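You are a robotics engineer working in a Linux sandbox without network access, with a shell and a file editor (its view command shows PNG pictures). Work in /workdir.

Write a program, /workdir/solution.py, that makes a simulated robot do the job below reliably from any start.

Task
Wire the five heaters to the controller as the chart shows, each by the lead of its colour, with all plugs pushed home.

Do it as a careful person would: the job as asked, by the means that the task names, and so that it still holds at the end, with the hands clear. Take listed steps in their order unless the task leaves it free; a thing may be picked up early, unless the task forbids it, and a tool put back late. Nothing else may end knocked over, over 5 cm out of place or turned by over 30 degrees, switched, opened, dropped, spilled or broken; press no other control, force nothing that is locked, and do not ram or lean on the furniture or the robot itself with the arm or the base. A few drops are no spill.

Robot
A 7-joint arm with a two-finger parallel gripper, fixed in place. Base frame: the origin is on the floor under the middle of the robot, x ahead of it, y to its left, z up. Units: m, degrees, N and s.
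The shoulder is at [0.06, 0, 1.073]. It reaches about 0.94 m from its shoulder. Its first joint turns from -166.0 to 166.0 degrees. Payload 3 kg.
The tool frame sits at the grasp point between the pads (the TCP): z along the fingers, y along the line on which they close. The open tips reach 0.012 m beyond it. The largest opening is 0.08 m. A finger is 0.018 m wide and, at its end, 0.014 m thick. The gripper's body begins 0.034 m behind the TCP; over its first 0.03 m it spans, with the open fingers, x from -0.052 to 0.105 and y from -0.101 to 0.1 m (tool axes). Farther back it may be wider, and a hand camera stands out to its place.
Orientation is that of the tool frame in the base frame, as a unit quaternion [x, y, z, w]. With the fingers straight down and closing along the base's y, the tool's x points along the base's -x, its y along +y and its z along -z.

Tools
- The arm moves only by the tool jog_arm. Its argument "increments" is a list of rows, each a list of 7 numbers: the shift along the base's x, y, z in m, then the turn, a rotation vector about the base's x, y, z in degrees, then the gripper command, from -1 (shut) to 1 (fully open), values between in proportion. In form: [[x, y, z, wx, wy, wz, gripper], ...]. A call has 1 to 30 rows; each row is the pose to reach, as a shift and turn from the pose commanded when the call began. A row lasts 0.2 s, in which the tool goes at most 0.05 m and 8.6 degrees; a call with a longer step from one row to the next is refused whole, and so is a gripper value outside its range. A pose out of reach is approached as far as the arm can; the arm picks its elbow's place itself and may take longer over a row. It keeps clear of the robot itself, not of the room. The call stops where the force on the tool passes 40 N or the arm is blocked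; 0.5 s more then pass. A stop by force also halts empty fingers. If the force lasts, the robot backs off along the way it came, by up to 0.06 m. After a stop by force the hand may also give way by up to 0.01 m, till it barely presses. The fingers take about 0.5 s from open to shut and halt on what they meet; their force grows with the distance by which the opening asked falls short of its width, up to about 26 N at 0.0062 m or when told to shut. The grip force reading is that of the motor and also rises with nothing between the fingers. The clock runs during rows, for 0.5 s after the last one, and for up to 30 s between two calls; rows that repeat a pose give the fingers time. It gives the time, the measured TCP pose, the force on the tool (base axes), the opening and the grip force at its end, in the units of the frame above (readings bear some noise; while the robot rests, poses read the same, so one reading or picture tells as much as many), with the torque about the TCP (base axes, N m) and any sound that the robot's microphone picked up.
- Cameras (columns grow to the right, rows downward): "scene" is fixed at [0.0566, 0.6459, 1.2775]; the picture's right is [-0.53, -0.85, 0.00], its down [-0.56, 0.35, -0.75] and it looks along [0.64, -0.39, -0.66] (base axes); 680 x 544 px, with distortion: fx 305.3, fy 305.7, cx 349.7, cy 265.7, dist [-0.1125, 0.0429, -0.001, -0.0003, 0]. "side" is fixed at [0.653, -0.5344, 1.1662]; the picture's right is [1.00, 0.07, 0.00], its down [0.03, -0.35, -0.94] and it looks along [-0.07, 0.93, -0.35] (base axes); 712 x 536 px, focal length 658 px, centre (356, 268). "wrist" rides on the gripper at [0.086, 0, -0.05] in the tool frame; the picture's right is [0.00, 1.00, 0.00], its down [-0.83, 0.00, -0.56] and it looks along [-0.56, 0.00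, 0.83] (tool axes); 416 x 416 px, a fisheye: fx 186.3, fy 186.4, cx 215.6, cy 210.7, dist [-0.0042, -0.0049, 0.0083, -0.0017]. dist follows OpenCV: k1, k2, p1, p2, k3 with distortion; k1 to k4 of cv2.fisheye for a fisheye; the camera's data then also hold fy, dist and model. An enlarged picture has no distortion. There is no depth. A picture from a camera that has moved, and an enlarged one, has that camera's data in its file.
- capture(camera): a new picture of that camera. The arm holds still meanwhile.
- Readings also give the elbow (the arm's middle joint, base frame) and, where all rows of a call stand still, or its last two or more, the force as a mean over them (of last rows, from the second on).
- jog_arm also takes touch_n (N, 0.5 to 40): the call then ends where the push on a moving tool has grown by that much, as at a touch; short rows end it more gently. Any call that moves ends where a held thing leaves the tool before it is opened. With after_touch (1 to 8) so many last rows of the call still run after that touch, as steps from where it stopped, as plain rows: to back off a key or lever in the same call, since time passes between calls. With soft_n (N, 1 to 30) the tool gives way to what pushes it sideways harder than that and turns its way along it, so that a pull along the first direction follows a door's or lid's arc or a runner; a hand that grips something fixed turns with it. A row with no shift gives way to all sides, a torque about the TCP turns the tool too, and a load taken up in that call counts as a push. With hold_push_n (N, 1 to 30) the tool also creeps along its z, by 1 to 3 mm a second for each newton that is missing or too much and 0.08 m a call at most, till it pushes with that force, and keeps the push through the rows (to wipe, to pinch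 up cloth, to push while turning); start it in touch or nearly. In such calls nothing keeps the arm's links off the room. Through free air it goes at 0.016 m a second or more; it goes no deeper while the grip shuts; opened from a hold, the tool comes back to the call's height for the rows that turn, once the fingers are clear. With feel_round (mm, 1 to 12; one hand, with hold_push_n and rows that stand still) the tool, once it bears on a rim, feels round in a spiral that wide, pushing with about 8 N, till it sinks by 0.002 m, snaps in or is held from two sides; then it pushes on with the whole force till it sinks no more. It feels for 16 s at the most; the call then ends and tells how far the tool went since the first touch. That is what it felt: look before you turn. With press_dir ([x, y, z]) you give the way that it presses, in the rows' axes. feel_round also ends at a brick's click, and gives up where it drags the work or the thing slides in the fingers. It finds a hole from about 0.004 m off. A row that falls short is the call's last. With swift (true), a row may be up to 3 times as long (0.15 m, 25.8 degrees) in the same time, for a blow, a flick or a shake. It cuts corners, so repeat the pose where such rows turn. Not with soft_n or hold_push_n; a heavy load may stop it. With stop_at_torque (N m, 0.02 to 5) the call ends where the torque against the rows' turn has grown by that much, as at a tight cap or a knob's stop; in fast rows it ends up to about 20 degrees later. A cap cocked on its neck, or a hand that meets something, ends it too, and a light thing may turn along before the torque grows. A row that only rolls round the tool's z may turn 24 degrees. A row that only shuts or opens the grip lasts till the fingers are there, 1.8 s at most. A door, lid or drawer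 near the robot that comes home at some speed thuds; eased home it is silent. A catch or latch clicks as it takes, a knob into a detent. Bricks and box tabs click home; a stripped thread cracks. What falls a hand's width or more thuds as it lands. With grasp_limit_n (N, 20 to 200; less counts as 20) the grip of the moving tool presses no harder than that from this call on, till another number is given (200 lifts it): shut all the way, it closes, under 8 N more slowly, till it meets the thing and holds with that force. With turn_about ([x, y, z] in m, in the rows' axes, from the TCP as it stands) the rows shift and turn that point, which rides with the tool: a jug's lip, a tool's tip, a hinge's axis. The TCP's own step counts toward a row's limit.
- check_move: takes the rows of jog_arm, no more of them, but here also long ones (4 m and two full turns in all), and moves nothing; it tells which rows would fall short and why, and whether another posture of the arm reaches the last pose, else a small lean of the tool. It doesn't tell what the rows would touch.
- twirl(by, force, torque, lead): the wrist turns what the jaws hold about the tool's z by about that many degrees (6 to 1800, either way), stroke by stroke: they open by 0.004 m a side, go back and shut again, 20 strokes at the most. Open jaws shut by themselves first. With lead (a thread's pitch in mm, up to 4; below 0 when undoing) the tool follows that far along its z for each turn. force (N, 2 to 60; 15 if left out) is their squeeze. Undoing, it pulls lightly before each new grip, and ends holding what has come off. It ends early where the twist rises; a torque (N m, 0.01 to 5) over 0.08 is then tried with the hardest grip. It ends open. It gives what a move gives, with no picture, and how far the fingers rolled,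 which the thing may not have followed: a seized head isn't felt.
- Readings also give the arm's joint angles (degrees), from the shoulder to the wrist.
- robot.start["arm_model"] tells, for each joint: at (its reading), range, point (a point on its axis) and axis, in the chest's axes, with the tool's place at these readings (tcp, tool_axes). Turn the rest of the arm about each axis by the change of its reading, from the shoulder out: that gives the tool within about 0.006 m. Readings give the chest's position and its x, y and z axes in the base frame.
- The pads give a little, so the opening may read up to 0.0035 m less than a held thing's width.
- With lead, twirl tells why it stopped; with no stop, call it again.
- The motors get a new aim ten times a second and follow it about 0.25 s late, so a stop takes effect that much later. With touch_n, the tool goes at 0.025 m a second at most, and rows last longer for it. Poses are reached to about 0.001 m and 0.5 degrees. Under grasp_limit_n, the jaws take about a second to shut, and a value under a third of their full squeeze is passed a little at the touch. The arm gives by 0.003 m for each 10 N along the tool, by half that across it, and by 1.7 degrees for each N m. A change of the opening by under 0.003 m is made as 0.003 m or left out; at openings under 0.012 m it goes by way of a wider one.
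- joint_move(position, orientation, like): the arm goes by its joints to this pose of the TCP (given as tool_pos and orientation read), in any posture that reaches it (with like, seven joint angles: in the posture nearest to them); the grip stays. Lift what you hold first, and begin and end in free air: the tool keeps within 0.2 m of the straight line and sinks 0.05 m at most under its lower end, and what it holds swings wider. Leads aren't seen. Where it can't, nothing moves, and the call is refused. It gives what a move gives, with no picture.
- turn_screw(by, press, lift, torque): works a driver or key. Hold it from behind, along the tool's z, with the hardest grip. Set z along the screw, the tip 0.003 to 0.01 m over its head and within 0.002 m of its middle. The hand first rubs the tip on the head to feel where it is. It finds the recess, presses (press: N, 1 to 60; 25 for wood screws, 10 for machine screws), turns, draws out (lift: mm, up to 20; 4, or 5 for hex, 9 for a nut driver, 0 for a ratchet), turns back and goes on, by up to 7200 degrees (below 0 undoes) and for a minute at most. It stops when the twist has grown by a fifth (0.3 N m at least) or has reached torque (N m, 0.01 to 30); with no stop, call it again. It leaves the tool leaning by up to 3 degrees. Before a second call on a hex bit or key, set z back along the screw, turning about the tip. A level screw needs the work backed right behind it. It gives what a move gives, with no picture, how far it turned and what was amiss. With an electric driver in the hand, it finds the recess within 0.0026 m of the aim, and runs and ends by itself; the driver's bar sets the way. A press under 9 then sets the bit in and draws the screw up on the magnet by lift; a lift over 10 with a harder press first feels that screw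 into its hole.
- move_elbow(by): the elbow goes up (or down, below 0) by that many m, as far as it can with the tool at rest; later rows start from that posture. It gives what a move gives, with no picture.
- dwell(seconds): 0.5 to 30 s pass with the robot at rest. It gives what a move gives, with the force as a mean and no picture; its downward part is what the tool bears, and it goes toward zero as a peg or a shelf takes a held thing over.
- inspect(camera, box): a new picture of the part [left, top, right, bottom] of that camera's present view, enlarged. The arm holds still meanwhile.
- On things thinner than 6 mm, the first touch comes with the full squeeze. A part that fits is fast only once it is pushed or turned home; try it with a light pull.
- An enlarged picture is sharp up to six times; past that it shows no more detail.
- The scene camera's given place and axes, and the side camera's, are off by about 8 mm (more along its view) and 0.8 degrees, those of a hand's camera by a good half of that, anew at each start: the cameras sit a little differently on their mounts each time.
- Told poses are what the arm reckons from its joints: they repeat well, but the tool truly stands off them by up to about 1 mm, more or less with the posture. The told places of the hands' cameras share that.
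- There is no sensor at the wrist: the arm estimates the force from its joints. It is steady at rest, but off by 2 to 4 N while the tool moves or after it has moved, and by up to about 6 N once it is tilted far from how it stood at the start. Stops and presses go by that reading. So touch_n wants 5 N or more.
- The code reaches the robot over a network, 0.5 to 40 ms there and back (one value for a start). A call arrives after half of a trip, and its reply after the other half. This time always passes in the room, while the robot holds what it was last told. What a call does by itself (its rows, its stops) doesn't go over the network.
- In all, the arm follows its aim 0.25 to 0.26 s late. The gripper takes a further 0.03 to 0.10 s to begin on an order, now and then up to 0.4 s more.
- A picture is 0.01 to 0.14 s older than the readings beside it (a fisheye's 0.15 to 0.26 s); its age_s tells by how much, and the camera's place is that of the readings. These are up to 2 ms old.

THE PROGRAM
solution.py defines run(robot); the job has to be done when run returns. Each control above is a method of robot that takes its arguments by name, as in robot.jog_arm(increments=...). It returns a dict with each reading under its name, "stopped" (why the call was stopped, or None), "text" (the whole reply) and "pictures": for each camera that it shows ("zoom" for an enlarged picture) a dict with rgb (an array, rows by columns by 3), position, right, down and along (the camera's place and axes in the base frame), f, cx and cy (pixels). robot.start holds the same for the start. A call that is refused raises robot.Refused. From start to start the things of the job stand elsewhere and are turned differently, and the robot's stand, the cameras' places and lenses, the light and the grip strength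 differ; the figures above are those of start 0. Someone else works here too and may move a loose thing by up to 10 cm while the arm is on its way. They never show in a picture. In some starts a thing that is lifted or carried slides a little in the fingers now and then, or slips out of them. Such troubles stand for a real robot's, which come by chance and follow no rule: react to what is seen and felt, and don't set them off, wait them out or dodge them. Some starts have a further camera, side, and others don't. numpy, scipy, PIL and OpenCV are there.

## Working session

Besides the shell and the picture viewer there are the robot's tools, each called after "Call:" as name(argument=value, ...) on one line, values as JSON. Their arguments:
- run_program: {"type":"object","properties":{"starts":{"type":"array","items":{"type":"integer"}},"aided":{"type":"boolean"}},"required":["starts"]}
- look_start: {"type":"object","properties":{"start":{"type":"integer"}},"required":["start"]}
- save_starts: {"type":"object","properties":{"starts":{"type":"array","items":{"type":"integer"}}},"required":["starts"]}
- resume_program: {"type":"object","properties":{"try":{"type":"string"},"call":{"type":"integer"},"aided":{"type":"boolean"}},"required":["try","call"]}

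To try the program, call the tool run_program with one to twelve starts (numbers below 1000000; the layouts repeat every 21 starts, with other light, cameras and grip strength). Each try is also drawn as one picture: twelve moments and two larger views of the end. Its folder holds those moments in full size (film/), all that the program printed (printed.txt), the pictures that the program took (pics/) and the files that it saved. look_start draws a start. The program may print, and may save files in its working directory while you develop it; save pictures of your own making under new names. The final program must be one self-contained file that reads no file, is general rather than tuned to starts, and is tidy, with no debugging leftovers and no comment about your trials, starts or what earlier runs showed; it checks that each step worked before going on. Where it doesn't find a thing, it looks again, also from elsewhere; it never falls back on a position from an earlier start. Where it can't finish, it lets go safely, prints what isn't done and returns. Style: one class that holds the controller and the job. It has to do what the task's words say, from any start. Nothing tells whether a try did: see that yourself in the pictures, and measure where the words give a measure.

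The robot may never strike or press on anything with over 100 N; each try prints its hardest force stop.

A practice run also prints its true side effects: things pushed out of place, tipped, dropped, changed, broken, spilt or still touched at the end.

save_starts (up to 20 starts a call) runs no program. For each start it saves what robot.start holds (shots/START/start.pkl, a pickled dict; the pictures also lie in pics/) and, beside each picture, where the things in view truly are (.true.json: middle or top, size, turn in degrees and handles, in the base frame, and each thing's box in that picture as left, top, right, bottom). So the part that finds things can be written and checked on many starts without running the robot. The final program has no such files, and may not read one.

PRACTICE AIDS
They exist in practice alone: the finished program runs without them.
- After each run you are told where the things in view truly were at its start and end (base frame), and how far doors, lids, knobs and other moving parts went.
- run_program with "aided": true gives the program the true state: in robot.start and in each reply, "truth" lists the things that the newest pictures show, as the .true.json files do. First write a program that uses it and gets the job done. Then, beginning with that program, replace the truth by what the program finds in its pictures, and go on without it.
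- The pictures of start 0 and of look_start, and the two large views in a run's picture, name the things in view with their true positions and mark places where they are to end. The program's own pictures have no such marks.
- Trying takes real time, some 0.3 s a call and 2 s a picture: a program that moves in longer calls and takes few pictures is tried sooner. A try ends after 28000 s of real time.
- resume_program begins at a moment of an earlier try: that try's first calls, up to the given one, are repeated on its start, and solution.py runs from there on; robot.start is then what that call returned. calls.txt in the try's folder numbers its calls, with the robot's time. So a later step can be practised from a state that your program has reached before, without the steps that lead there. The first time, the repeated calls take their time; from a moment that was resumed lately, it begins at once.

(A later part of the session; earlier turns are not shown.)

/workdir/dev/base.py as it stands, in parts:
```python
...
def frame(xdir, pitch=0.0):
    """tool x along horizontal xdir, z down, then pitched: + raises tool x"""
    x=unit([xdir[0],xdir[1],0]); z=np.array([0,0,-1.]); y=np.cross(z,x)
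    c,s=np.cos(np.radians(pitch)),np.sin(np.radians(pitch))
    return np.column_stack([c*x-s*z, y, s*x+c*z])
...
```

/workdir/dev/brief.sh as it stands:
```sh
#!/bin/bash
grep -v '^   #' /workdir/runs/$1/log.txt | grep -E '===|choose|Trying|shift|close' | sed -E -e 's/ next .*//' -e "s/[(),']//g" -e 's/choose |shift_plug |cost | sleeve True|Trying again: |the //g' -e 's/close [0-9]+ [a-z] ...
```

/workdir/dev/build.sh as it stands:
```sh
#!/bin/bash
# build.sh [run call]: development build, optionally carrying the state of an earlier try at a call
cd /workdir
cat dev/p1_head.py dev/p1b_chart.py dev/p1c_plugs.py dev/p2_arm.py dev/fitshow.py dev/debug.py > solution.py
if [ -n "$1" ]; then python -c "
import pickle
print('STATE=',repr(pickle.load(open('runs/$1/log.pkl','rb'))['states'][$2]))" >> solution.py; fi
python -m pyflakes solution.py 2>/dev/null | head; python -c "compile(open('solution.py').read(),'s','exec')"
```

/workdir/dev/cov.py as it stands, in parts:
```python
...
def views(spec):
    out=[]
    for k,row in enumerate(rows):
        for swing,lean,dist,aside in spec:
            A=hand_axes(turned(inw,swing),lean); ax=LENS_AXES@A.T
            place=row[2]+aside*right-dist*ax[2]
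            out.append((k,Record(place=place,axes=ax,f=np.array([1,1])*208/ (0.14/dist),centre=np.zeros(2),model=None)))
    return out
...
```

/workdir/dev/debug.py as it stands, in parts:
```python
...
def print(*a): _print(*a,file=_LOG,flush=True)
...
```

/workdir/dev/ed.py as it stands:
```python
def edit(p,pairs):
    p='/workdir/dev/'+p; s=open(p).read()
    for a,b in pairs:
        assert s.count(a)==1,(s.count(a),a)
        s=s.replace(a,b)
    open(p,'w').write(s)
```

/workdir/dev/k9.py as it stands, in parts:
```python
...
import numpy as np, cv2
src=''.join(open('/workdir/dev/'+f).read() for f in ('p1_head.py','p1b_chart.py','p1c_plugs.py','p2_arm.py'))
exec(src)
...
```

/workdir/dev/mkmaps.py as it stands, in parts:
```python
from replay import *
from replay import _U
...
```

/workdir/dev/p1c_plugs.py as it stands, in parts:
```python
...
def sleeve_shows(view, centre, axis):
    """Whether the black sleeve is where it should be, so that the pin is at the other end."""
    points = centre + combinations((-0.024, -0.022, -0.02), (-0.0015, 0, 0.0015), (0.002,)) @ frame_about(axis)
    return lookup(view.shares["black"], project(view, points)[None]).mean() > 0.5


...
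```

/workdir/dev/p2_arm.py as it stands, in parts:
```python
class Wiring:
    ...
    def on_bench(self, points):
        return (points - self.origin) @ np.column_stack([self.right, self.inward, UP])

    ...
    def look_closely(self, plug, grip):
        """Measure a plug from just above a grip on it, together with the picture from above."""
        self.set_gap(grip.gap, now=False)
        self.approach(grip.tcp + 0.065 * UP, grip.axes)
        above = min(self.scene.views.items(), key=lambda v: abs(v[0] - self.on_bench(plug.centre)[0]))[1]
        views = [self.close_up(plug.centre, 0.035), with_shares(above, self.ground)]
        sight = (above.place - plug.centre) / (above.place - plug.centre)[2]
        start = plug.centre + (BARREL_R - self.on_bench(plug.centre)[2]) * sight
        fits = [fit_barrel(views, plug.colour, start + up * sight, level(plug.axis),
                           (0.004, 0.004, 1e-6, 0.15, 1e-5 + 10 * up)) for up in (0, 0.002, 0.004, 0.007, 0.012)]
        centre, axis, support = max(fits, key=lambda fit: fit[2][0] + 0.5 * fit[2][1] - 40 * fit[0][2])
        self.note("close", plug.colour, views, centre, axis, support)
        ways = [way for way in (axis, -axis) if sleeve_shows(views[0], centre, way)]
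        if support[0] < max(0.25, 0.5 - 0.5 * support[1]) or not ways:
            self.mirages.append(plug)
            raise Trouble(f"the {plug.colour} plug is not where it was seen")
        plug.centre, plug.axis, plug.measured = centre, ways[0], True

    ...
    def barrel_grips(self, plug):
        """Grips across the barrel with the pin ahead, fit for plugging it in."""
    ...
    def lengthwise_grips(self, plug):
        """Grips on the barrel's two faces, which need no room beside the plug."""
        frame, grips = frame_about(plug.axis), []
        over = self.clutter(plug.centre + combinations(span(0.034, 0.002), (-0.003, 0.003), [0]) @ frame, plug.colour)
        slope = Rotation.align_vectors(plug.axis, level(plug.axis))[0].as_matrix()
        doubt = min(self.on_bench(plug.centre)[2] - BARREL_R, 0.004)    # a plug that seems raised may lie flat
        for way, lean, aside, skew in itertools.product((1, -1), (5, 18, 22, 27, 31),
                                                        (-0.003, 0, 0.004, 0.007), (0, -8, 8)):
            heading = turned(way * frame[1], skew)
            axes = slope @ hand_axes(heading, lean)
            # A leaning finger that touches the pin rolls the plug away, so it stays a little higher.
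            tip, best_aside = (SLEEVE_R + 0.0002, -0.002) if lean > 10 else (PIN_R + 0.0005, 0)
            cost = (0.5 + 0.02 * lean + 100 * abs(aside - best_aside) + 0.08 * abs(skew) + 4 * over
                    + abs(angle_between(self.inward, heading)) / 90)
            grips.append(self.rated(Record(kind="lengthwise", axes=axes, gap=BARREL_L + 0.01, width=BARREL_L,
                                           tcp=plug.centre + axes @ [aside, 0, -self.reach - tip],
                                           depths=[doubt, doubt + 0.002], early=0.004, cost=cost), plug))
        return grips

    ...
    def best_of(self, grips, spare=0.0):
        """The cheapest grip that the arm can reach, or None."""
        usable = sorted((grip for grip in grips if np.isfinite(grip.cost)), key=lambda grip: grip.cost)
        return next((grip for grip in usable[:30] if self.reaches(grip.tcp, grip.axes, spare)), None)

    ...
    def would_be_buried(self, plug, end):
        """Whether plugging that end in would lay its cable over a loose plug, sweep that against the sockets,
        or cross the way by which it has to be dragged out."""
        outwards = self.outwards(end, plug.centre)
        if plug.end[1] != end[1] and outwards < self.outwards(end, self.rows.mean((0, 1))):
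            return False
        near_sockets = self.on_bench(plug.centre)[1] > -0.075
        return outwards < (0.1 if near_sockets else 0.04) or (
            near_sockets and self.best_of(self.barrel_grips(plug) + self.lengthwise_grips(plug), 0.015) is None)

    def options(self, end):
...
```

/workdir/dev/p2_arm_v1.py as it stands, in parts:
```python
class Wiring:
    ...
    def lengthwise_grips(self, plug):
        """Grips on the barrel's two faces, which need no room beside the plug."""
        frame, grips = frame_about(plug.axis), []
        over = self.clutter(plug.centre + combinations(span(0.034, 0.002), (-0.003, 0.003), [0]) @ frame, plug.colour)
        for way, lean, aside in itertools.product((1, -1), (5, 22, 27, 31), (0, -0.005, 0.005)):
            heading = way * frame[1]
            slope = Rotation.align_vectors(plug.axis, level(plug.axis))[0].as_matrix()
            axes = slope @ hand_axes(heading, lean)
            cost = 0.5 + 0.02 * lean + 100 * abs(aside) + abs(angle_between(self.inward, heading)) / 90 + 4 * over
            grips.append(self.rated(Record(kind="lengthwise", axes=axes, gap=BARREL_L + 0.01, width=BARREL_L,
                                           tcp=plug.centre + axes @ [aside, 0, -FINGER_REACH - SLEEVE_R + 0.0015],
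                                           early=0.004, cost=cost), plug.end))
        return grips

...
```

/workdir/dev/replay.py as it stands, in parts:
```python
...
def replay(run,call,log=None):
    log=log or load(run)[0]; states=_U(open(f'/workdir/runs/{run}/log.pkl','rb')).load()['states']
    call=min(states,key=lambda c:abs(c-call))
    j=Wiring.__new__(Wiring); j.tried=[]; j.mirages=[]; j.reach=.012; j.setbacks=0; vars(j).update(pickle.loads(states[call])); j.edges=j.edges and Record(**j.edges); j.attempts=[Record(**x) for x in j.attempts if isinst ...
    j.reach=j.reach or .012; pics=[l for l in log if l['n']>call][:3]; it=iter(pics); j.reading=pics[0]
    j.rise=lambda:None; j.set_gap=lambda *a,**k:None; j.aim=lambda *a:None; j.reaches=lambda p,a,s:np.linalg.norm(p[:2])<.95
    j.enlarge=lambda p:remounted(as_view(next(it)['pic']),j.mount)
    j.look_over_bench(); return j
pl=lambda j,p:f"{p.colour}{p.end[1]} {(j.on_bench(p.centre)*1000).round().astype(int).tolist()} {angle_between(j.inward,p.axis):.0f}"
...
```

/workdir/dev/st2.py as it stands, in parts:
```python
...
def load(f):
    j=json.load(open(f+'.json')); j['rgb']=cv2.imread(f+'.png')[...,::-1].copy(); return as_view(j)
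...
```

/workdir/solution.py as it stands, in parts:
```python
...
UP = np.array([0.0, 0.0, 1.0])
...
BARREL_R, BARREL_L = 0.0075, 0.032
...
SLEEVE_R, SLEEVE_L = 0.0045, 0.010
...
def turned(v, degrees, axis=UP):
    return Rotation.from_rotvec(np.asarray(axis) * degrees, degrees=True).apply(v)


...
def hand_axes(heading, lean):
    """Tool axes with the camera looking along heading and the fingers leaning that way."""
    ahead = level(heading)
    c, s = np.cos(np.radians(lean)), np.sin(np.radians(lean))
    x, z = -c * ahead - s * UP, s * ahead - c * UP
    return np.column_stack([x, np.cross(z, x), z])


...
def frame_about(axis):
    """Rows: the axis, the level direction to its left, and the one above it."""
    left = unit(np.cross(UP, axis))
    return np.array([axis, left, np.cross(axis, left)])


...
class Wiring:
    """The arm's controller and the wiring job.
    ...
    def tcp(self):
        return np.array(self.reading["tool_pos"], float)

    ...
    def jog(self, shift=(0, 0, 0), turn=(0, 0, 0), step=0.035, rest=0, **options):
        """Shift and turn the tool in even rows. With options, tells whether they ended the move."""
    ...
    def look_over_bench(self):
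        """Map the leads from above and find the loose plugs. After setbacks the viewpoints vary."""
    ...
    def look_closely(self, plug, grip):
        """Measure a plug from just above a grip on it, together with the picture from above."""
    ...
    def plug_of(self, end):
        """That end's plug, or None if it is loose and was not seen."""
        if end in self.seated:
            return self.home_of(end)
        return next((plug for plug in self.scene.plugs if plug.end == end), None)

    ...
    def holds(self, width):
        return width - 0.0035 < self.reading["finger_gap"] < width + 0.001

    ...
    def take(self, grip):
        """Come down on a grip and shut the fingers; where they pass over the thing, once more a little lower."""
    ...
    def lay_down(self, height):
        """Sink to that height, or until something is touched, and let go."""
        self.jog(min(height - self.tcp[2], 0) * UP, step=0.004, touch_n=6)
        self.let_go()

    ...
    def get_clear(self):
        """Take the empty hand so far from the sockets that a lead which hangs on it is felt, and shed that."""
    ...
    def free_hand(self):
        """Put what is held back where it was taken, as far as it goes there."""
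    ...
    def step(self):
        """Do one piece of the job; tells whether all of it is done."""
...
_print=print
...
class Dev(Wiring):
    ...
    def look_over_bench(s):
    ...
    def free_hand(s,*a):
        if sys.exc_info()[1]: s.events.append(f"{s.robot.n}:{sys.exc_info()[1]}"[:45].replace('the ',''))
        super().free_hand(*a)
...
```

```bash
cd /workdir/dev; python - <<'P'
from ed import edit
edit('p2_arm.py',[
("""        ways = [way for way in (axis, -axis) if sleeve_shows(views[0], centre, way)]
""","""        ways = [way for way in (axis, -axis) if sleeve_shows(views[0], centre, way)]
        if min(support) > 0.7 and not sleeve_shows(views[1], centre, -axis):    # the sleeve may be hidden
            ways = [axis]
"""),
("""        near_sockets = self.on_bench(plug.centre)[1] > -0.075
        return outwards < (0.1 if near_sockets else 0.04) or (
            near_sockets and self.best_of(self.barrel_grips(plug) + self.lengthwise_grips(plug), 0.015) is None)
""","""        if self.on_bench(plug.centre)[1] < -0.075:
            return outwards < 0.04
        return outwards < 0.1 or self.best_of(self.barrel_grips(plug), 0.015) is None
""")])
P
python replay.py 037_start102 37 127 148; python replay.py 037_start113 37 | cut -c1-150
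```

```text
37 red0 [-206, -236, 7] 90 | red1 [347, -187, 7] -90 | yellow0 [-201, -137, 7] 95 | yellow1 [345, -19, 7] -65 | green0 [-43, -19, 7] 80 | green1 [513, -89, 7] -85 | blue0 [-85, -204, 7] 100 | blue1 [476, -197, 7] -90 | black0 [-154, -57, 7] 90 | black1 [407, -137, 7] -95
    ('blue', 1) 7 plug_in ('blue', 1) [0.12]
    ('blue', 1) 8.5 shift_plug ('blue', 1) [0.12, 1.62, np.float64(1.4), np.float64(4.1)]
    ('blue', 1) 0.5 shift_plug ('yellow', 1) [inf, inf, np.float64(3.51), np.float64(8.85)]
    ('black', 0) 7 plug_in ('black', 0) [inf]
    ('black', 0) 8.5 shift_plug ('black', 0) [inf, 2.62, np.float64(0.6), np.float64(8.3)]
    ('black', 0) 0.5 shift_plug ('green', 0) [inf, inf, np.float64(1.96), inf]
  -> shift_plug ('yellow', 1) lengthwise [349. -32.  19.] 3.51 yellow1 [405, -215, 7] -5 4.6 s
127 red0 [-204, -237, 7] 95 | red1 [347, -187, 7] -90 | yellow0 [-201, -137, 7] 95 | yellow1 [347, -20, 7] -65 | green0 [-43, -19, 7] 80 | green1 [514, -90, 7] -90 | blue0 [-91, -209, 7] 105 | black1 [420, -142, 7] -115
    ('red', 1) 7 plug_in ('red', 1) [0.12]
    ('red', 1) 8.5 shift_plug ('red', 1) [0.12, 1.62, np.float64(1.25), np.float64(3.58)]
    ('red', 1) 0.5 shift_plug ('yellow', 1) [inf, inf, np.float64(3.42), np.float64(9.04)]
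    ('green', 0) 0 plug_in ('green', 0) [inf]
    ('green', 0) 1.5 shift_plug ('green', 0) [inf, inf, np.float64(1.86), np.float64(15.98)]
  -> shift_plug ('yellow', 1) lengthwise [351. -34.  20.] 3.42 yellow1 [347, -145, 7] -65 3.8 s
148 red0 [-203, -236, 7] 95 | red1 [346, -187, 7] -90 | yellow0 [-199, -139, 7] 100 | yellow1 [354, -13, 7] -75 | green0 [-44, -18, 7] 80 | green1 [514, -89, 7] -85 | blue0 [-90, -208, 7] 105 | black1 [420, -142, 7] -115
    ('red', 1) 7 plug_in ('red', 1) [0.12]
    ('red', 1) 8.5 shift_plug ('red', 1) [0.12, 1.62, np.float64(1.29), np.float64(3.59)]
    ('red', 1) 0.5 shift_plug ('yellow', 1) [inf, inf, np.float64(2.47), np.float64(8.67)]
    ('green', 0) 0 plug_in ('green', 0) [inf]
    ('green', 0) 1.5 shift_plug ('green', 0) [inf, inf, np.float64(2.08), np.float64(15.52)]
  -> shift_plug ('yellow', 1) lengthwise [355. -22.  23.] 2.47 yellow1 [354, -135, 7] -55 3.6 s
37 red0 [-3, -21, 7] 80 | red1 [563, -72, 7] -95 | yellow1 [353, -112, 7] -95 | yellow0 [-209, -29, 7] 80 | green0 [-160, -79, 7] 90 | green1 [404, -3
    ('blue', 1) 7 plug_in ('blue', 1) [0.12]
    ('blue', 1) 8.5 shift_plug ('blue', 1) [0.12, 1.62, np.float64(1.48), np.float64(4.17)]
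    ('blue', 1) 0.5 shift_plug ('green', 1) [inf, inf, np.float64(1.77), inf]
    ('black', 0) 7 plug_in ('black', 0) [0.12]
    ('black', 0) 8.5 shift_plug ('black', 0) [0.12, 1.62, np.float64(0.6), np.float64(3.55)]
    ('black', 0) 0.5 shift_plug ('red', 0) [inf, inf, np.float64(1.89), np.float64(10.91)]
    ('black', 0) 0.5 shift_plug ('yellow', 0) [inf, 1.62, np.float64(1.26), np.float64(10.88)]
  -> shift_plug ('green', 1) lengthwise [404. -35.  24.] 1.77 green1 [464, -195, 7] -85 5.4 s
```

```bash
cd /workdir/dev; cat > k10.py <<'P'
import sys,re,glob,pickle
from replay import *
def best(j,p):
    G=j.lengthwise_grips(p); P=list(itertools.product((1, -1), (5, 18, 22, 27, 31),(-0.003, 0, 0.004, 0.007), (0, -8, 8)))
    k=np.argsort([g.cost for g in G])[:4]; return [(P[i][1:],round(G[i].cost,2)) for i in k]
for run,n in (('037_start102',138),('037_start102',162),('037_start102',360),('037_start102',185),('028_start61',261),('028_start70',108),('027_start60',301),('026_start29',512),('031_start0',135)):
    try:
        D=load(run); log=D[0]; A=_U(open(f'/workdir/runs/{run}/log.pkl','rb')).load()
        look=max(k for k in A['states'] if k<n); j=replay(run,look,log)
        kind,m,col,c,ax,sup=[x for x in A['notes'] if x[0]=='close' and look<x[1]<=n][0]
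        p=min([p for p in j.scene.plugs if p.colour==col],key=lambda p:np.linalg.norm(p.centre-c)); p.centre,p.axis,p.measured=c,ax,True
        print(run,n,pl(j,p),best(j,p))
    except Exception as e: print(run,n,repr(e)[:80])
P
sed -i 's/^from replay import \*/from replay import *\nfrom replay import _U/' k10.py; python k10.py; grep -n "^BARREL\|^PIN\|^SLEEVE\|HEIGHT =" p1_head.py
```

```text
037_start102 138 yellow1 [345, -20, 8] -67 [((31, -0.003, -8), np.float64(2.64)), ((31, 0, -8), np.float64(2.74)), ((27, 0.004, -8), np.float64(3.06)), ((22, 0.007, -8), np.float64(3.26))]
037_start102 162 yellow1 [354, -13, 8] -74 [((31, 0, -8), np.float64(2.54)), ((27, 0.004, -8), np.float64(2.86)), ((31, 0.004, -8), np.float64(2.94)), ((27, 0.007, -8), np.float64(3.16))]
037_start102 360 yellow1 [363, -13, 8] -75 [((31, 0, -8), np.float64(2.38)), ((27, 0.004, -8), np.float64(2.7)), ((31, 0.004, -8), np.float64(2.78)), ((27, 0.007, -8), np.float64(3.0))]
037_start102 185 green0 [-45, -19, 8] 83 [((27, -0.003, 0), np.float64(2.21)), ((31, -0.003, 0), np.float64(2.29)), ((27, 0, 0), np.float64(2.31)), ((31, 0, 0), np.float64(2.39))]
028_start61 261 green1 [406, -13, 8] -80 [((27, 0.004, 0), np.float64(2.36)), ((31, 0.004, 0), np.float64(2.44)), ((31, -0.003, -8), np.float64(2.49)), ((27, 0, -8), np.float64(2.51))]
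028_start70 108 yellow1 [371, -19, 8] -81 [((27, -0.003, 0), np.float64(1.76)), ((27, 0, 0), np.float64(1.86)), ((31, 0, 0), np.float64(1.94)), ((31, -0.003, 0), np.float64(1.98))]
027_start60 301 yellow1 [366, -19, 8] -76 [((31, -0.003, 0), np.float64(1.94)), ((31, 0, 0), np.float64(2.04)), ((27, 0.004, 0), np.float64(2.36)), ((27, -0.003, -8), np.float64(2.41))]
026_start29 512 red0 [-33, -20, 9] 109 [((31, -0.003, -8), np.float64(2.0)), ((27, 0, -8), np.float64(2.02)), ((31, 0, -8), np.float64(2.1)), ((27, 0.004, -8), np.float64(2.42))]
031_start0 135 yellow1 [347, -16, 7] -81 [((31, -0.003, 0), np.float64(1.99)), ((27, 0, 0), np.float64(2.01)), ((31, 0, 0), np.float64(2.09)), ((27, 0.004, 0), np.float64(2.41))]
18:USUAL_BENCH_HEIGHT = 0.73   # only aims the first look; the height is measured afterwards
25:BARREL_R, BARREL_L = 0.0075, 0.032
26:PIN_R, PIN_L = 0.003, 0.030
27:SLEEVE_R, SLEEVE_L = 0.0045, 0.010
30:HEATER_SOCKET_HEIGHT, CASE_HEIGHT, HEATER_HEIGHT = 0.030, 0.078, 0.098
34:CARRY_HEIGHT = 0.078        # of the TCP over the bench
```

```bash
cd /workdir/dev; python - <<'P'
from ed import edit
edit('p2_arm.py',[
("""            heading = turned(way * frame[1], skew)
            axes = slope @ hand_axes(heading, lean)
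""","""            heading = way * frame[1]
            square = slope @ hand_axes(heading, lean)
            axes = square @ Rotation.from_euler("z", skew, degrees=True).as_matrix()
"""),
("tcp=plug.centre + axes @ [aside, 0, -self.reach - tip],","tcp=plug.centre + square @ [aside, 0, -self.reach - tip],"),
])
P
python k10.py 2>&1 | sed 's/np.float64//g' | cut -c1-150; cat > exp_10.py <<'P'

MOST_STEPS=1
P
./build.sh 037_start102 127; cat exp_10.py >> ../solution.py
```

```text
037_start102 138 yellow1 [345, -20, 8] -67 [((31, 0, 8), (2.83)), ((27, 0.004, 8), (3.15)), ((27, 0.007, 8), (3.45)), ((31, 0.004, 8), (4.52))]
037_start102 162 yellow1 [354, -13, 8] -74 [((31, 0, 8), (2.63)), ((27, 0.004, 8), (2.95)), ((31, 0.004, 8), (3.03)), ((27, 0.007, 8), (3.25))]
037_start102 360 yellow1 [363, -13, 8] -75 [((31, 0, 8), (2.47)), ((27, 0.004, 8), (2.79)), ((31, 0.004, 8), (2.87)), ((27, 0.007, 8), (3.09))]
037_start102 185 green0 [-45, -19, 8] 83 [((27, -0.003, 0), (2.21)), ((31, -0.003, 0), (2.29)), ((27, 0, 0), (2.31)), ((31, 0, 0), (2.39))]
028_start61 261 green1 [406, -13, 8] -80 [((27, 0.004, 0), (2.36)), ((31, 0.004, 0), (2.44)), ((31, -0.003, 8), (2.58)), ((27, 0.007, 0), (2.66))]
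028_start70 108 yellow1 [371, -19, 8] -81 [((27, -0.003, 0), (1.76)), ((27, 0, 0), (1.86)), ((31, 0, 0), (1.94)), ((31, -0.003, 0), (1.98))]
027_start60 301 yellow1 [366, -19, 8] -76 [((31, -0.003, 0), (1.94)), ((31, 0, 0), (2.04)), ((27, 0.004, 0), (2.36)), ((27, -0.003, 8), (2.5))]
026_start29 512 red0 [-33, -20, 9] 109 [((31, -0.003, 8), (2.09)), ((27, 0, 8), (2.11)), ((31, 0, 8), (2.19)), ((27, 0.004, 8), (2.51))]
031_start0 135 yellow1 [347, -16, 7] -81 [((31, -0.003, 0), (1.99)), ((27, 0, 0), (2.01)), ((31, 0, 0), (2.09)), ((27, 0.004, 0), (2.41))]
```

Call:
resume_program(try="037_start102", call=127)

```text
start 102: the program ran to its end; ended at 302 s after 23 calls; force stops 0; side effects: none; picture: runs/038_start102/film.png
truly, at the start (base frame, m): red lead middle [0.502, 0.184, 0.733]; red plug middle [0.269, 0.354, 0.737], turned 48.0 degrees; red plug middle [0.706, -0.017, 0.737], turned -137.0 degrees; yellow lead middle [0.576, 0.251, 0.733]; yellow plug middle [0.34, 0.42, 0.737], turned -132.0 degrees; yellow plug middle [0.826, 0.106, 0.737], turned -121.0 degrees; blue lead middle [0.58, 0.089, 0.733]; blue plug middle [0.375, 0.291, 0.737], turned -124.0 degrees; blue plug middle [0.789, -0.114, 0.737], turned 47.0 degrees; green lead middle [0.702, 0.155, 0.733]; green plug middle [0.536, 0.394, 0.737], turned 39.0 degrees; green plug middle [0.893, -0.064, 0.737], turned -137.0 degrees; black lead middle [0.607, 0.211, 0.733]; black plug middle [0.433, 0.445, 0.737], turned -131.0 degrees; black plug middle [0.783, -0.024, 0.737], turned 37.0 degrees
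truly, at the end (base frame, m): red lead middle [0.503, 0.186, 0.733]; red plug middle [0.269, 0.354, 0.738], turned 48.0 degrees; red plug middle [0.706, -0.017, 0.737], turned -137.0 degrees; yellow lead middle [0.576, 0.251, 0.733]; yellow plug middle [0.34, 0.42, 0.738], turned 92.0 degrees; yellow plug middle [0.827, 0.106, 0.738], turned -126.0 degrees; blue lead middle [0.571, 0.143, 0.74]; blue plug middle [0.367, 0.292, 0.738], turned 61.0 degrees; blue plug middle [0.736, 0.213, 0.76], turned 134.0 degrees; green lead middle [0.674, 0.126, 0.733]; green plug middle [0.447, 0.306, 0.737], turned 38.0 degrees; green plug middle [0.894, -0.065, 0.738], turned -138.0 degrees; black lead middle [0.625, 0.151, 0.742]; black plug middle [0.655, 0.294, 0.766], turned 135.0 degrees; black plug middle [0.785, -0.038, 0.738], turned -162.0 degrees
Traceback (most recent call last):
  File "solution.py", line 1555, in wire
    try: super().wire()
         ~~~~~~~~~~~~^^
  File "solution.py", line 1458, in wire
    raise Trouble("too many attempts failed")
<run_path>.Trouble: too many attempts failed

real 42 cpu 6 seated 2 11:L-gre0
```

```bash
cd /workdir/dev; cat > exp_10.py <<'P'

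MOST_STEPS=2
_ne=Wiring.next_ends
Wiring.next_ends=lambda s:[e for e in _ne(s) if e[1]==SIDE]
Dev.wire=lambda s:[s.try_step() for _ in range(MOST_STEPS)]
def try_step(s):
    try: s.step()
    except Trouble as t: print('Trying again:',t); s.free_hand()
Dev.try_step=try_step
P
./build.sh 037_start102 127; cat exp_10.py >> ../solution.py; echo "SIDE=1" >> ../solution.py
```

```text
(no output)
```

Call:
resume_program(try="037_start102", call=127)

```text
start 102: the program ran to its end; ended at 362 s after 54 calls; force stops 0; side effects: none; picture: runs/039_start102/film.png
truly, at the start (base frame, m): red lead middle [0.502, 0.184, 0.733]; red plug middle [0.269, 0.354, 0.737], turned 48.0 degrees; red plug middle [0.706, -0.017, 0.737], turned -137.0 degrees; yellow lead middle [0.576, 0.251, 0.733]; yellow plug middle [0.34, 0.42, 0.737], turned -132.0 degrees; yellow plug middle [0.826, 0.106, 0.737], turned -121.0 degrees; blue lead middle [0.58, 0.089, 0.733]; blue plug middle [0.375, 0.291, 0.737], turned -124.0 degrees; blue plug middle [0.789, -0.114, 0.737], turned 47.0 degrees; green lead middle [0.702, 0.155, 0.733]; green plug middle [0.536, 0.394, 0.737], turned 39.0 degrees; green plug middle [0.893, -0.064, 0.737], turned -137.0 degrees; black lead middle [0.607, 0.211, 0.733]; black plug middle [0.433, 0.445, 0.737], turned -131.0 degrees; black plug middle [0.783, -0.024, 0.737], turned 37.0 degrees
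truly, at the end (base frame, m): red lead middle [0.52, 0.194, 0.739]; red plug middle [0.274, 0.347, 0.738], turned 54.0 degrees; red plug middle [0.777, 0.172, 0.76], turned -44.0 degrees; yellow lead middle [0.587, 0.223, 0.735]; yellow plug middle [0.36, 0.4, 0.738], turned 56.0 degrees; yellow plug middle [0.735, -0.012, 0.738], turned -147.0 degrees; blue lead middle [0.58, 0.151, 0.737]; blue plug middle [0.362, 0.299, 0.738], turned 50.0 degrees; blue plug middle [0.736, 0.213, 0.76], turned 135.0 degrees; green lead middle [0.698, 0.152, 0.734]; green plug middle [0.538, 0.395, 0.738], turned 33.0 degrees; green plug middle [0.893, -0.064, 0.737], turned -136.0 degrees; black lead middle [0.622, 0.142, 0.741]; black plug middle [0.655, 0.294, 0.766], turned 135.0 degrees; black plug middle [0.801, -0.044, 0.738], turned -152.0 degrees; blue sample cup middle [0.96, -0.278, 0.758], turned -45.0 degrees
real 113 cpu 9 seated 3 42:L-yel1
```

```bash
cd /workdir; dev/brief.sh 039_start102; grep -E "#(4[3-9]|5[0-4]) " runs/039_start102/log.txt | cut -c1-118; cd dev;  python replay.py 039_start102 0 | cut -c1-200 | tail -8
```

```text
0 | plug_in red 1 barrel 0.12 |  [ 347.4 -188.3 7.5] yaw -91.5 pitch -0.0 sup [0.81 0.95] 
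29 | yellow 1 lengthwise 3.75 |  [344.6 -19.2 7.5] yaw -67.3 pitch 0.0 sup [0.99 0.92] | -> [345 -155 7] -67 
   #43 t333.2 d[-3.0, 2.7, -39.5] w[0, 0, -2]  p[349.0, -30.3, 44.8] F[1, -2, 0] g0.042 q[-10, 58, 18, 80, 25, 34, -81
   #44 t335.0 d[0.4, -0.4, -20.4] w[0, 0, 0] {'touch_n': 6} p[349.8, -30.4, 24.1] F[1, -1, 2] g0.042 q[-9, 61, 18, 79,
   #45 t336.3 d[-0.3, -0.4, -3.7] w[0, 0, 0] {'touch_n': 6} p[349.3, -31.2, 20.5] F[1, -1, 1] g0.042 q[-10, 61, 18, 79
   #46 t337.6 d[0.0, 0.0, 0.0] w[0, 0, 0]  p[349.3, -31.2, 20.7] F[2, -1, 2] g0.0307 q[-10, 61, 18, 79, 25, 32, -82] 
   #47 t340.4 d[0.0, 0.0, 57.3] w[0, 0, 0] {'touch_n': 14} p[348.9, -31.3, 77.9] F[0, 0, -1] g0.0307 q[-10, 54, 18, 83
   #48 t346.4 d[0.4, -135.6, 0.0] w[0, 0, 0] {'touch_n': 14} p[349.9, -166.6, 77.4] F[0, 1, 0] g0.0307 q[-24, 41, 22, 
   #49 t349.9 d[0.0, 0.0, -56.9] w[0, 0, 0] {'touch_n': 6} p[349.4, -166.6, 20.8] F[2, -1, 0] g0.0307 q[-24, 49, 22, 1
   #50 t351.0 d[0.0, 0.0, 0.0] w[0, 0, 0]  p[349.4, -166.6, 20.9] F[2, -1, 1] g0.0418 q[-24, 49, 22, 104, 33, 25, -99]
   #51 t353.8 d[0.0, 0.0, 57.1] w[0, 0, 0] {'touch_n': 9} p[349.3, -166.8, 77.4] F[1, -1, -2] g0.0418 q[-24, 41, 23, 1
   #52 t362.1 d[0.1, -33.2, 192.6] w[0, 0, 0] {'touch_n': 9} p[349.9, -199.7, 270.8] F[0, 0, -2] g0.0418 q[-30, 17, 23
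0 red0 [-204, -237, 7] 95 | red1 [347, -187, 7] -90 | yellow0 [-200, -139, 7] 95 | yellow1 [346, -19, 7] -65 | green0 [-42, -19, 7] 80 | green1 [515, -89, 7] -85 | blue0 [-91, -209, 7] 105 | black1 [4
    ('red', 1) 7 plug_in ('red', 1) [0.12]
    ('red', 1) 8.5 shift_plug ('red', 1) [0.12, 1.62, np.float64(1.26), np.float64(3.54)]
    ('red', 1) 0.5 shift_plug ('yellow', 1) [inf, inf, inf, np.float64(8.9)]
    ('green', 0) 0 plug_in ('green', 0) [inf]
    ('green', 0) 1.5 shift_plug ('green', 0) [inf, inf, np.float64(1.9), np.float64(15.77)]
  -> shift_plug ('green', 0) lengthwise [-43. -24.  24.] 1.9 green0 [-42, -155, 7] 80 4.1 s
```

```bash
cd /workdir/dev; python - <<'P'
from ed import edit
edit('p2_arm.py',[("(-0.003, 0, 0.004, 0.007), (0, -8, 8)):","(-0.003, 0, 0.004, 0.007), (0, -8, 8, -15, 15)):")])
P
python replay.py 039_start102 0 | cut -c1-200 | tail -6
./build.sh 037_start102 127; cat exp_10.py >> ../solution.py; echo "SIDE=1; MOST_STEPS=1" >> ../solution.py; sed -i 's/(0, -8, 8, -15, 15)):/(-15, 15)):/; s/0.08 \* abs(skew)/0.04 * abs(skew)/' ../solution.py
```

```text
    ('red', 1) 7 plug_in ('red', 1) [0.12]
    ('red', 1) 8.5 shift_plug ('red', 1) [0.12, 1.62, np.float64(1.26), np.float64(3.54)]
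    ('red', 1) 0.5 shift_plug ('yellow', 1) [inf, inf, np.float64(3.47), np.float64(8.9)]
    ('green', 0) 0 plug_in ('green', 0) [inf]
    ('green', 0) 1.5 shift_plug ('green', 0) [inf, inf, np.float64(1.9), np.float64(15.77)]
  -> shift_plug ('yellow', 1) lengthwise [349. -24.  24.] 3.47 yellow1 [346, -145, 7] -65 4.6 s
```

Call:
resume_program(try="037_start102", call=127)

```text
start 102: the program ran to its end; ended at 293 s after 23 calls; force stops 0; side effects: none; picture: runs/040_start102/film.png
truly, at the start (base frame, m): red lead middle [0.502, 0.184, 0.733]; red plug middle [0.269, 0.354, 0.737], turned 48.0 degrees; red plug middle [0.706, -0.017, 0.737], turned -137.0 degrees; yellow lead middle [0.576, 0.251, 0.733]; yellow plug middle [0.34, 0.42, 0.737], turned -132.0 degrees; yellow plug middle [0.826, 0.106, 0.737], turned -121.0 degrees; blue lead middle [0.58, 0.089, 0.733]; blue plug middle [0.375, 0.291, 0.737], turned -124.0 degrees; blue plug middle [0.789, -0.114, 0.737], turned 47.0 degrees; green lead middle [0.702, 0.155, 0.733]; green plug middle [0.536, 0.394, 0.737], turned 39.0 degrees; green plug middle [0.893, -0.064, 0.737], turned -137.0 degrees; black lead middle [0.607, 0.211, 0.733]; black plug middle [0.433, 0.445, 0.737], turned -131.0 degrees; black plug middle [0.783, -0.024, 0.737], turned 37.0 degrees
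truly, at the end (base frame, m): red lead middle [0.503, 0.186, 0.733]; red plug middle [0.269, 0.354, 0.738], turned 48.0 degrees; red plug middle [0.706, -0.017, 0.737], turned -137.0 degrees; yellow lead middle [0.575, 0.255, 0.733]; yellow plug middle [0.335, 0.422, 0.738], turned -135.0 degrees; yellow plug middle [0.828, 0.11, 0.737], turned -117.0 degrees; blue lead middle [0.571, 0.143, 0.74]; blue plug middle [0.367, 0.292, 0.738], turned 61.0 degrees; blue plug middle [0.736, 0.213, 0.76], turned 134.0 degrees; green lead middle [0.704, 0.155, 0.733]; green plug middle [0.536, 0.395, 0.737], turned 38.0 degrees; green plug middle [0.893, -0.064, 0.737], turned -136.0 degrees; black lead middle [0.625, 0.151, 0.742]; black plug middle [0.655, 0.294, 0.766], turned 135.0 degrees; black plug middle [0.785, -0.038, 0.738], turned -162.0 degrees; blue sample cup middle [0.96, -0.278, 0.758], turned -45.0 degrees
real 31 cpu 5 seated 2 11:L-yel1 19:fingers did not take hold
```

```bash
cd /workdir; dev/brief.sh 040_start102; grep -E "#(1[1-9]|2[0-4]) " runs/040_start102/log.txt | cut -c1-118
```

```text
0 | yellow 1 lengthwise 2.91 |  [344.6 -19.4 7.5] yaw -66.6 pitch -0.0 sup [0.91 0.81] | -> [345 -145 7] -67 | fingers did not take hold 
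   #12 t270.1 d[-1.9, -0.5, -40.9] w[0, 0, -1]  p[347.1, -24.8, 47.6] F[1, -1, 1] g0.042 q[-7, 58, 15, 79, 28, 35, -76
   #13 t271.8 d[0.1, -0.5, -19.6] w[0, 0, 0] {'touch_n': 6} p[347.3, -25.4, 28.6] F[1, 0, 1] g0.042 q[-7, 61, 16, 78, 
   #14 t273.3 d[-0.1, 0.1, -4.6] w[0, 0, 0] {'touch_n': 6} p[347.2, -25.3, 23.9] F[1, -1, 1] g0.042 q[-7, 61, 16, 78, 
   #15 t274.6 d[0.0, 0.0, 0.0] w[0, 0, 0]  p[347.1, -25.3, 23.7] F[1, -1, 1] g0.0 q[-7, 61, 15, 78, 28, 33, -77] 
   #16 t275.9 d[0.0, 0.0, 0.0] w[0, 0, 0]  p[347.1, -25.2, 23.5] F[1, -1, 0] g0.0423 q[-7, 61, 16, 78, 28, 34, -77] 
   #17 t276.9 d[0.1, -0.1, -1.5] w[0, 0, 0] {'touch_n': 6} p[347.0, -25.1, 22.5] F[1, 0, 0] g0.0423 q[-7, 61, 16, 77, 
   #18 t278.2 d[0.0, 0.0, 0.0] w[0, 0, 0]  p[347.1, -25.1, 22.7] F[1, -1, 0] g0.0 q[-7, 61, 16, 78, 28, 33, -77] 
   #19 t279.7 d[0.0, 0.0, 0.0] w[0, 0, 0]  p[347.2, -25.0, 22.3] F[1, -1, -1] g0.0423 q[-7, 61, 16, 77, 28, 33, -77] 
   #20 t282.5 d[0.0, 0.0, 55.7] w[0, 0, 0] {'touch_n': 9} p[347.1, -25.4, 78.0] F[1, -1, -2] g0.0423 q[-7, 54, 14, 81,
   #21 t293.4 d[0.1, -174.6, 192.0] w[0, 0, 0] {'touch_n': 9} p[346.9, -200.4, 269.5] F[1, -1, 0] g0.0423 q[-22, 16, 1
```

```bash
cd /workdir/dev; cat > exp_11.py <<'P'

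def exp(s):
    s.get_clear(); s.look_over_bench()
    plug=s.plug_of(('red',1)); out=[]
    def mk(lean,aside,skew,low):
        frame=frame_about(plug.axis); heading=max((frame[1],-frame[1]),key=lambda h:h@s.inward)
        square=hand_axes(heading,lean); axes=square@Rotation.from_euler("z",skew,degrees=True).as_matrix()
        return Record(kind="lengthwise",axes=axes,gap=BARREL_L+0.01,width=BARREL_L,tcp=plug.centre+square@[aside,0,-s.reach-SLEEVE_R-0.0002+low],depths=[0],early=0.004,cost=0)
    for lean,aside,skew,low in TRIALS:
        s.look_closely(plug,mk(lean,aside/1000,skew,low/1000)); c0=s.on_bench(plug.centre); g=mk(lean,aside/1000,skew,low/1000)
        try:
            s.take(g); s.jog(0.02*UP); ok=s.holds(BARREL_L); gap=s.reading['finger_gap']; s.lay_down(s.held.tcp[2])
        except Trouble as t: ok=False; gap=0
        s.jog(0.05*UP)
        out.append(f"{lean},{aside},{skew},{low}:{'ok' if ok else 'FAIL'}"); print('TRIAL',out[-1],gap,(c0*1000).round(1))
    _print(' '.join(out))
Dev.wire=exp
P
./build.sh 037_start102 127; cat exp_11.py >> ../solution.py; echo "TRIALS=[(31,a,k,0) for k in (0,8,15) for a in (7,4,0,-3)]+[(22,a,k,0) for k in (8,15) for a in (4,0,-3)]+[(31,a,k,1) for k in (8,15) for a in (4,0,-3)]" >> ../solution.py
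```

```text
(no output)
```

Call:
resume_program(try="037_start102", call=127)

```text
start 102: the program ran to its end; ended at 389 s after 106 calls; force stops 0; side effects: none; picture: runs/041_start102/film.png
truly, at the start (base frame, m): red lead middle [0.502, 0.184, 0.733]; red plug middle [0.269, 0.354, 0.737], turned 48.0 degrees; red plug middle [0.706, -0.017, 0.737], turned -137.0 degrees; yellow lead middle [0.576, 0.251, 0.733]; yellow plug middle [0.34, 0.42, 0.737], turned -132.0 degrees; yellow plug middle [0.826, 0.106, 0.737], turned -121.0 degrees; blue lead middle [0.58, 0.089, 0.733]; blue plug middle [0.375, 0.291, 0.737], turned -124.0 degrees; blue plug middle [0.789, -0.114, 0.737], turned 47.0 degrees; green lead middle [0.702, 0.155, 0.733]; green plug middle [0.536, 0.394, 0.737], turned 39.0 degrees; green plug middle [0.893, -0.064, 0.737], turned -137.0 degrees; black lead middle [0.607, 0.211, 0.733]; black plug middle [0.433, 0.445, 0.737], turned -131.0 degrees; black plug middle [0.783, -0.024, 0.737], turned 37.0 degrees
truly, at the end (base frame, m): red lead middle [0.51, 0.183, 0.733]; red plug middle [0.267, 0.349, 0.738], turned 57.0 degrees; red plug middle [0.741, 0.003, 0.738], turned -133.0 degrees; yellow lead middle [0.576, 0.251, 0.733]; yellow plug middle [0.34, 0.42, 0.738], turned 139.0 degrees; yellow plug middle [0.826, 0.106, 0.737], turned -120.0 degrees; blue lead middle [0.571, 0.143, 0.74]; blue plug middle [0.367, 0.293, 0.738], turned 61.0 degrees; blue plug middle [0.736, 0.213, 0.76], turned 134.0 degrees; green lead middle [0.703, 0.155, 0.733]; green plug middle [0.536, 0.394, 0.737], turned 39.0 degrees; green plug middle [0.893, -0.064, 0.737], turned -136.0 degrees; black lead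 middle [0.625, 0.147, 0.742]; black plug middle [0.655, 0.294, 0.766], turned 135.0 degrees; black plug middle [0.791, -0.039, 0.738], turned -160.0 degrees; blue sample cup middle [0.96, -0.278, 0.758], turned -45.0 degrees
real 105 cpu 10 seated 2
```

```bash
cd /workdir; grep -v "^   #" runs/041_start102/log.txt | cut -c1-130 | tail -22
```

```text
close 9 red at [ 346.7 -188.2    7.5] yaw -91.5 pitch 0.0 sup [1.   0.96] sleeve True
TRIAL 31,7,0,0:ok 0.0307 [ 346.7 -188.2    7.5]
close 19 red at [ 347.4 -187.5    7.5] yaw -91.9 pitch 0.0 sup [1.   0.69] sleeve True
TRIAL 31,4,0,0:ok 0.0307 [ 347.4 -187.5    7.5]
close 29 red at [ 348.  -187.6    7.5] yaw -92.8 pitch 0.0 sup [1.   0.68] sleeve True
TRIAL 31,0,0,0:ok 0.0307 [ 348.  -187.6    7.5]
close 39 red at [ 349.3 -187.2    7.5] yaw -93.5 pitch -0.0 sup [1.   0.67] sleeve True
TRIAL 31,-3,0,0:ok 0.0307 [ 349.3 -187.2    7.5]
close 49 red at [ 350.  -187.6    7.5] yaw -93.8 pitch 0.0 sup [1.   0.65] sleeve True
TRIAL 31,7,8,0:ok 0.0307 [ 350.  -187.6    7.5]
close 59 red at [ 351.9 -187.9    9.5] yaw -92.1 pitch -4.8 sup [0.9  0.55] sleeve True
TRIAL 31,4,8,0:FAIL 0 [ 351.9 -187.9    9.5]
close 67 red at [ 342.9 -182.6    7.5] yaw -102.0 pitch 0.0 sup [1.   0.09] sleeve True
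TRIAL 31,0,8,0:ok 0.0307 [ 342.9 -182.6    7.5]
close 77 red at [ 344.8 -181.9    7.5] yaw -106.5 pitch 0.0 sup [1.   0.18] sleeve True
TRIAL 31,-3,8,0:ok 0.0307 [ 344.8 -181.9    7.5]
close 87 red at [ 347.2 -183.6    9.5] yaw -113.5 pitch 1.7 sup [0.97 0.35] sleeve True
TRIAL 31,7,15,0:FAIL 0 [ 347.2 -183.6    9.5]
close 95 red at [ 348.7 -181.5    7.5] yaw -111.5 pitch 0.0 sup [0.97 0.18] sleeve True
TRIAL 31,4,15,0:FAIL 0 [ 348.7 -181.5    7.5]
close 103 red at [ 348.1 -188.5    7.5] yaw -92.6 pitch 0.0 sup [0.   0.92] sleeve False
Stopped: the red plug is not where it was seen. Not plugged in: red at the controller, red at the heaters, yellow at the controlle
```

```bash
cd /workdir/dev; sed -i 's/^        s.look_closely(plug,mk(lean,aside\/1000,skew,low\/1000));/        s.look_over_bench(); plug=s.plug_of(("red",1)); s.look_closely(plug,mk(lean,aside\/1000,skew,low\/1000));/' exp_11.py
./build.sh 037_start102 127; cat exp_11.py >> ../solution.py; echo "TRIALS=[(31,a,k*(-1)**i,l) for k,l in ((8,0),(12,0),(12,1),(15,1)) for i,a in enumerate((7,4,0,-3))]" >> ../solution.py
```

```text
(no output)
```

Call:
resume_program(try="037_start102", call=127)

```text
start 102: the program ran to its end; ended at 730 s after 281 calls; force stops 2, the hardest at 40 N; side effects: none; picture: runs/042_start102/film.png
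truly, at the start (base frame, m): red lead middle [0.502, 0.184, 0.733]; red plug middle [0.269, 0.354, 0.737], turned 48.0 degrees; red plug middle [0.706, -0.017, 0.737], turned -137.0 degrees; yellow lead middle [0.576, 0.251, 0.733]; yellow plug middle [0.34, 0.42, 0.737], turned -132.0 degrees; yellow plug middle [0.826, 0.106, 0.737], turned -121.0 degrees; blue lead middle [0.58, 0.089, 0.733]; blue plug middle [0.375, 0.291, 0.737], turned -124.0 degrees; blue plug middle [0.789, -0.114, 0.737], turned 47.0 degrees; green lead middle [0.702, 0.155, 0.733]; green plug middle [0.536, 0.394, 0.737], turned 39.0 degrees; green plug middle [0.893, -0.064, 0.737], turned -137.0 degrees; black lead middle [0.607, 0.211, 0.733]; black plug middle [0.433, 0.445, 0.737], turned -131.0 degrees; black plug middle [0.783, -0.024, 0.737], turned 37.0 degrees
truly, at the end (base frame, m): red lead middle [0.511, 0.209, 0.735]; red plug middle [0.257, 0.354, 0.738], turned -121.0 degrees; red plug middle [0.787, 0.118, 0.737], turned 77.0 degrees; yellow lead middle [0.58, 0.256, 0.733]; yellow plug middle [0.34, 0.42, 0.738], turned -135.0 degrees; yellow plug middle [0.832, 0.114, 0.737], turned 55.0 degrees; blue lead middle [0.571, 0.143, 0.74]; blue plug middle [0.367, 0.293, 0.738], turned 61.0 degrees; blue plug middle [0.736, 0.213, 0.76], turned 134.0 degrees; green lead middle [0.705, 0.158, 0.733]; green plug middle [0.536, 0.397, 0.738], turned 41.0 degrees; green plug middle [0.894, -0.064, 0.738], turned -137.0 degrees; black lead middle [0.639, 0.148, 0.741]; black plug middle [0.655, 0.294, 0.766], turned 135.0 degrees; black plug middle [0.809, -0.044, 0.738], turned -154.0 degrees
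31,7,8,0:FAIL 31,4,-8,0:FAIL 31,0,8,0:FAIL 31,-3,-8,0:ok 31,7,12,0:FAIL 31,4,-12,0:FAIL 31,0,12,0:FAIL 31,-3,-12,0:FAIL 31,7,12,1:FAIL 31,4,-12,1:FAIL 31,0,12,1:FAIL 31,-3,-12,1:FAIL 31,7,15,1:FAIL 31,4,-15,1:FAIL 31,0,15,1:FAIL 31,-3,-15,1:FAIL
real 300 cpu 32 seated 2
```

```bash
cd /workdir; grep -E "^TRIAL|Stopped" runs/042_start102/log.txt | cut -c1-130
```

```text
TRIAL 31,7,8,0:FAIL 0 [ 346.9 -188.5    7.5]
TRIAL 31,4,-8,0:FAIL 0 [ 354.5 -177.9    7.5]
TRIAL 31,0,8,0:FAIL 0 [ 350.6 -128.9    9.5]
TRIAL 31,-3,-8,0:ok 0.0307 [ 341.3 -127.     7.5]
TRIAL 31,7,12,0:FAIL 0 [ 340.7 -124.8    7.5]
TRIAL 31,4,-12,0:FAIL 0 [ 328.2 -124.8    7.5]
TRIAL 31,0,12,0:FAIL 0 [ 326.  -113.2    7.5]
TRIAL 31,-3,-12,0:FAIL 0 [312.9 -87.8   9.5]
TRIAL 31,7,12,1:FAIL 0 [311.7 -82.    7.5]
TRIAL 31,4,-12,1:FAIL 0 [315.  -76.9   7.5]
TRIAL 31,0,12,1:FAIL 0 [311.4 -62.5   9.5]
TRIAL 31,-3,-12,1:FAIL 0 [310.8 -61.1   9.5]
TRIAL 31,7,15,1:FAIL 0 [307.1 -59.6   7.5]
TRIAL 31,4,-15,1:FAIL 0 [309.5 -56.7   9.5]
TRIAL 31,0,15,1:FAIL 0 [309.  -53.8   7.5]
TRIAL 31,-3,-15,1:FAIL 0 [310.7 -43.4   7.5]
```

```bash
cd /workdir/dev; ./build.sh 037_start102 127; cat exp_11.py >> ../solution.py; echo "TRIALS=[(l,a,k,0) for l in (31,27) for a in (7,4,0) for k in (4,-4)]+[(31,7,0,0),(31,9,0,0),(31,9,0,0),(31,7,0,0)]" >> ../solution.py
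```

```text
(no output)
```

Call:
resume_program(try="037_start102", call=127)

```text
start 102: the program ran to its end; ended at 706 s after 314 calls; force stops 0; side effects: none; picture: runs/043_start102/film.png
truly, at the start (base frame, m): red lead middle [0.502, 0.184, 0.733]; red plug middle [0.269, 0.354, 0.737], turned 48.0 degrees; red plug middle [0.706, -0.017, 0.737], turned -137.0 degrees; yellow lead middle [0.576, 0.251, 0.733]; yellow plug middle [0.34, 0.42, 0.737], turned -132.0 degrees; yellow plug middle [0.826, 0.106, 0.737], turned -121.0 degrees; blue lead middle [0.58, 0.089, 0.733]; blue plug middle [0.375, 0.291, 0.737], turned -124.0 degrees; blue plug middle [0.789, -0.114, 0.737], turned 47.0 degrees; green lead middle [0.702, 0.155, 0.733]; green plug middle [0.536, 0.394, 0.737], turned 39.0 degrees; green plug middle [0.893, -0.064, 0.737], turned -137.0 degrees; black lead middle [0.607, 0.211, 0.733]; black plug middle [0.433, 0.445, 0.737], turned -131.0 degrees; black plug middle [0.783, -0.024, 0.737], turned 37.0 degrees
truly, at the end (base frame, m): red lead middle [0.515, 0.175, 0.733]; red plug middle [0.277, 0.345, 0.738], turned 55.0 degrees; red plug middle [0.725, -0.026, 0.737], turned -141.0 degrees; yellow lead middle [0.576, 0.251, 0.733]; yellow plug middle [0.34, 0.42, 0.738], turned 139.0 degrees; yellow plug middle [0.826, 0.106, 0.737], turned -120.0 degrees; blue lead middle [0.571, 0.143, 0.74]; blue plug middle [0.367, 0.293, 0.738], turned 62.0 degrees; blue plug middle [0.736, 0.213, 0.76], turned 135.0 degrees; green lead middle [0.703, 0.155, 0.733]; green plug middle [0.536, 0.394, 0.737], turned 39.0 degrees; green plug middle [0.893, -0.064, 0.737], turned -136.0 degrees; black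 lead middle [0.624, 0.149, 0.742]; black plug middle [0.655, 0.294, 0.766], turned 135.0 degrees; black plug middle [0.786, -0.038, 0.738], turned -163.0 degrees; blue sample cup middle [0.96, -0.278, 0.758], turned -45.0 degrees
31,7,4,0:ok 31,7,-4,0:ok 31,4,4,0:ok 31,4,-4,0:ok 31,0,4,0:ok 31,0,-4,0:ok 27,7,4,0:ok 27,7,-4,0:ok 27,4,4,0:ok 27,4,-4,0:ok 27,0,4,0:ok 27,0,-4,0:ok 31,7,0,0:ok 31,9,0,0:ok 31,9,0,0:ok 31,7,0,0:ok
real 335 cpu 30 seated 2
```

```bash
cd /workdir; grep -E "^TRIAL|Stopped" runs/043_start102/log.txt | cut -c1-130
```

```text
TRIAL 31,7,4,0:ok 0.0307 [ 346.7 -188.2    7.5]
TRIAL 31,7,-4,0:ok 0.0307 [ 348.6 -187.1    7.5]
TRIAL 31,4,4,0:ok 0.0307 [ 349.2 -186.9    7.5]
TRIAL 31,4,-4,0:ok 0.0307 [ 350.3 -186.2    7.5]
TRIAL 31,0,4,0:ok 0.0307 [ 350.5 -185.6    7.5]
TRIAL 31,0,-4,0:ok 0.0307 [ 351.5 -184.7    7.5]
TRIAL 27,7,4,0:ok 0.0307 [ 352.8 -184.2    7.5]
TRIAL 27,7,-4,0:ok 0.0307 [ 354.6 -185.1    7.5]
TRIAL 27,4,4,0:ok 0.0307 [ 354.7 -183.9    7.5]
TRIAL 27,4,-4,0:ok 0.0307 [ 357.1 -183.5    7.5]
TRIAL 27,0,4,0:ok 0.0307 [ 358.8 -182.6    7.5]
TRIAL 27,0,-4,0:ok 0.0307 [ 360.7 -181.1    7.5]
TRIAL 31,7,0,0:ok 0.0307 [ 362.8 -180.7    7.5]
TRIAL 31,9,0,0:ok 0.0307 [ 363.3 -181.2    7.5]
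TRIAL 31,9,0,0:ok 0.0307 [ 365.1 -180.3    7.5]
TRIAL 31,7,0,0:ok 0.0307 [ 365.9 -180.     7.5]
```

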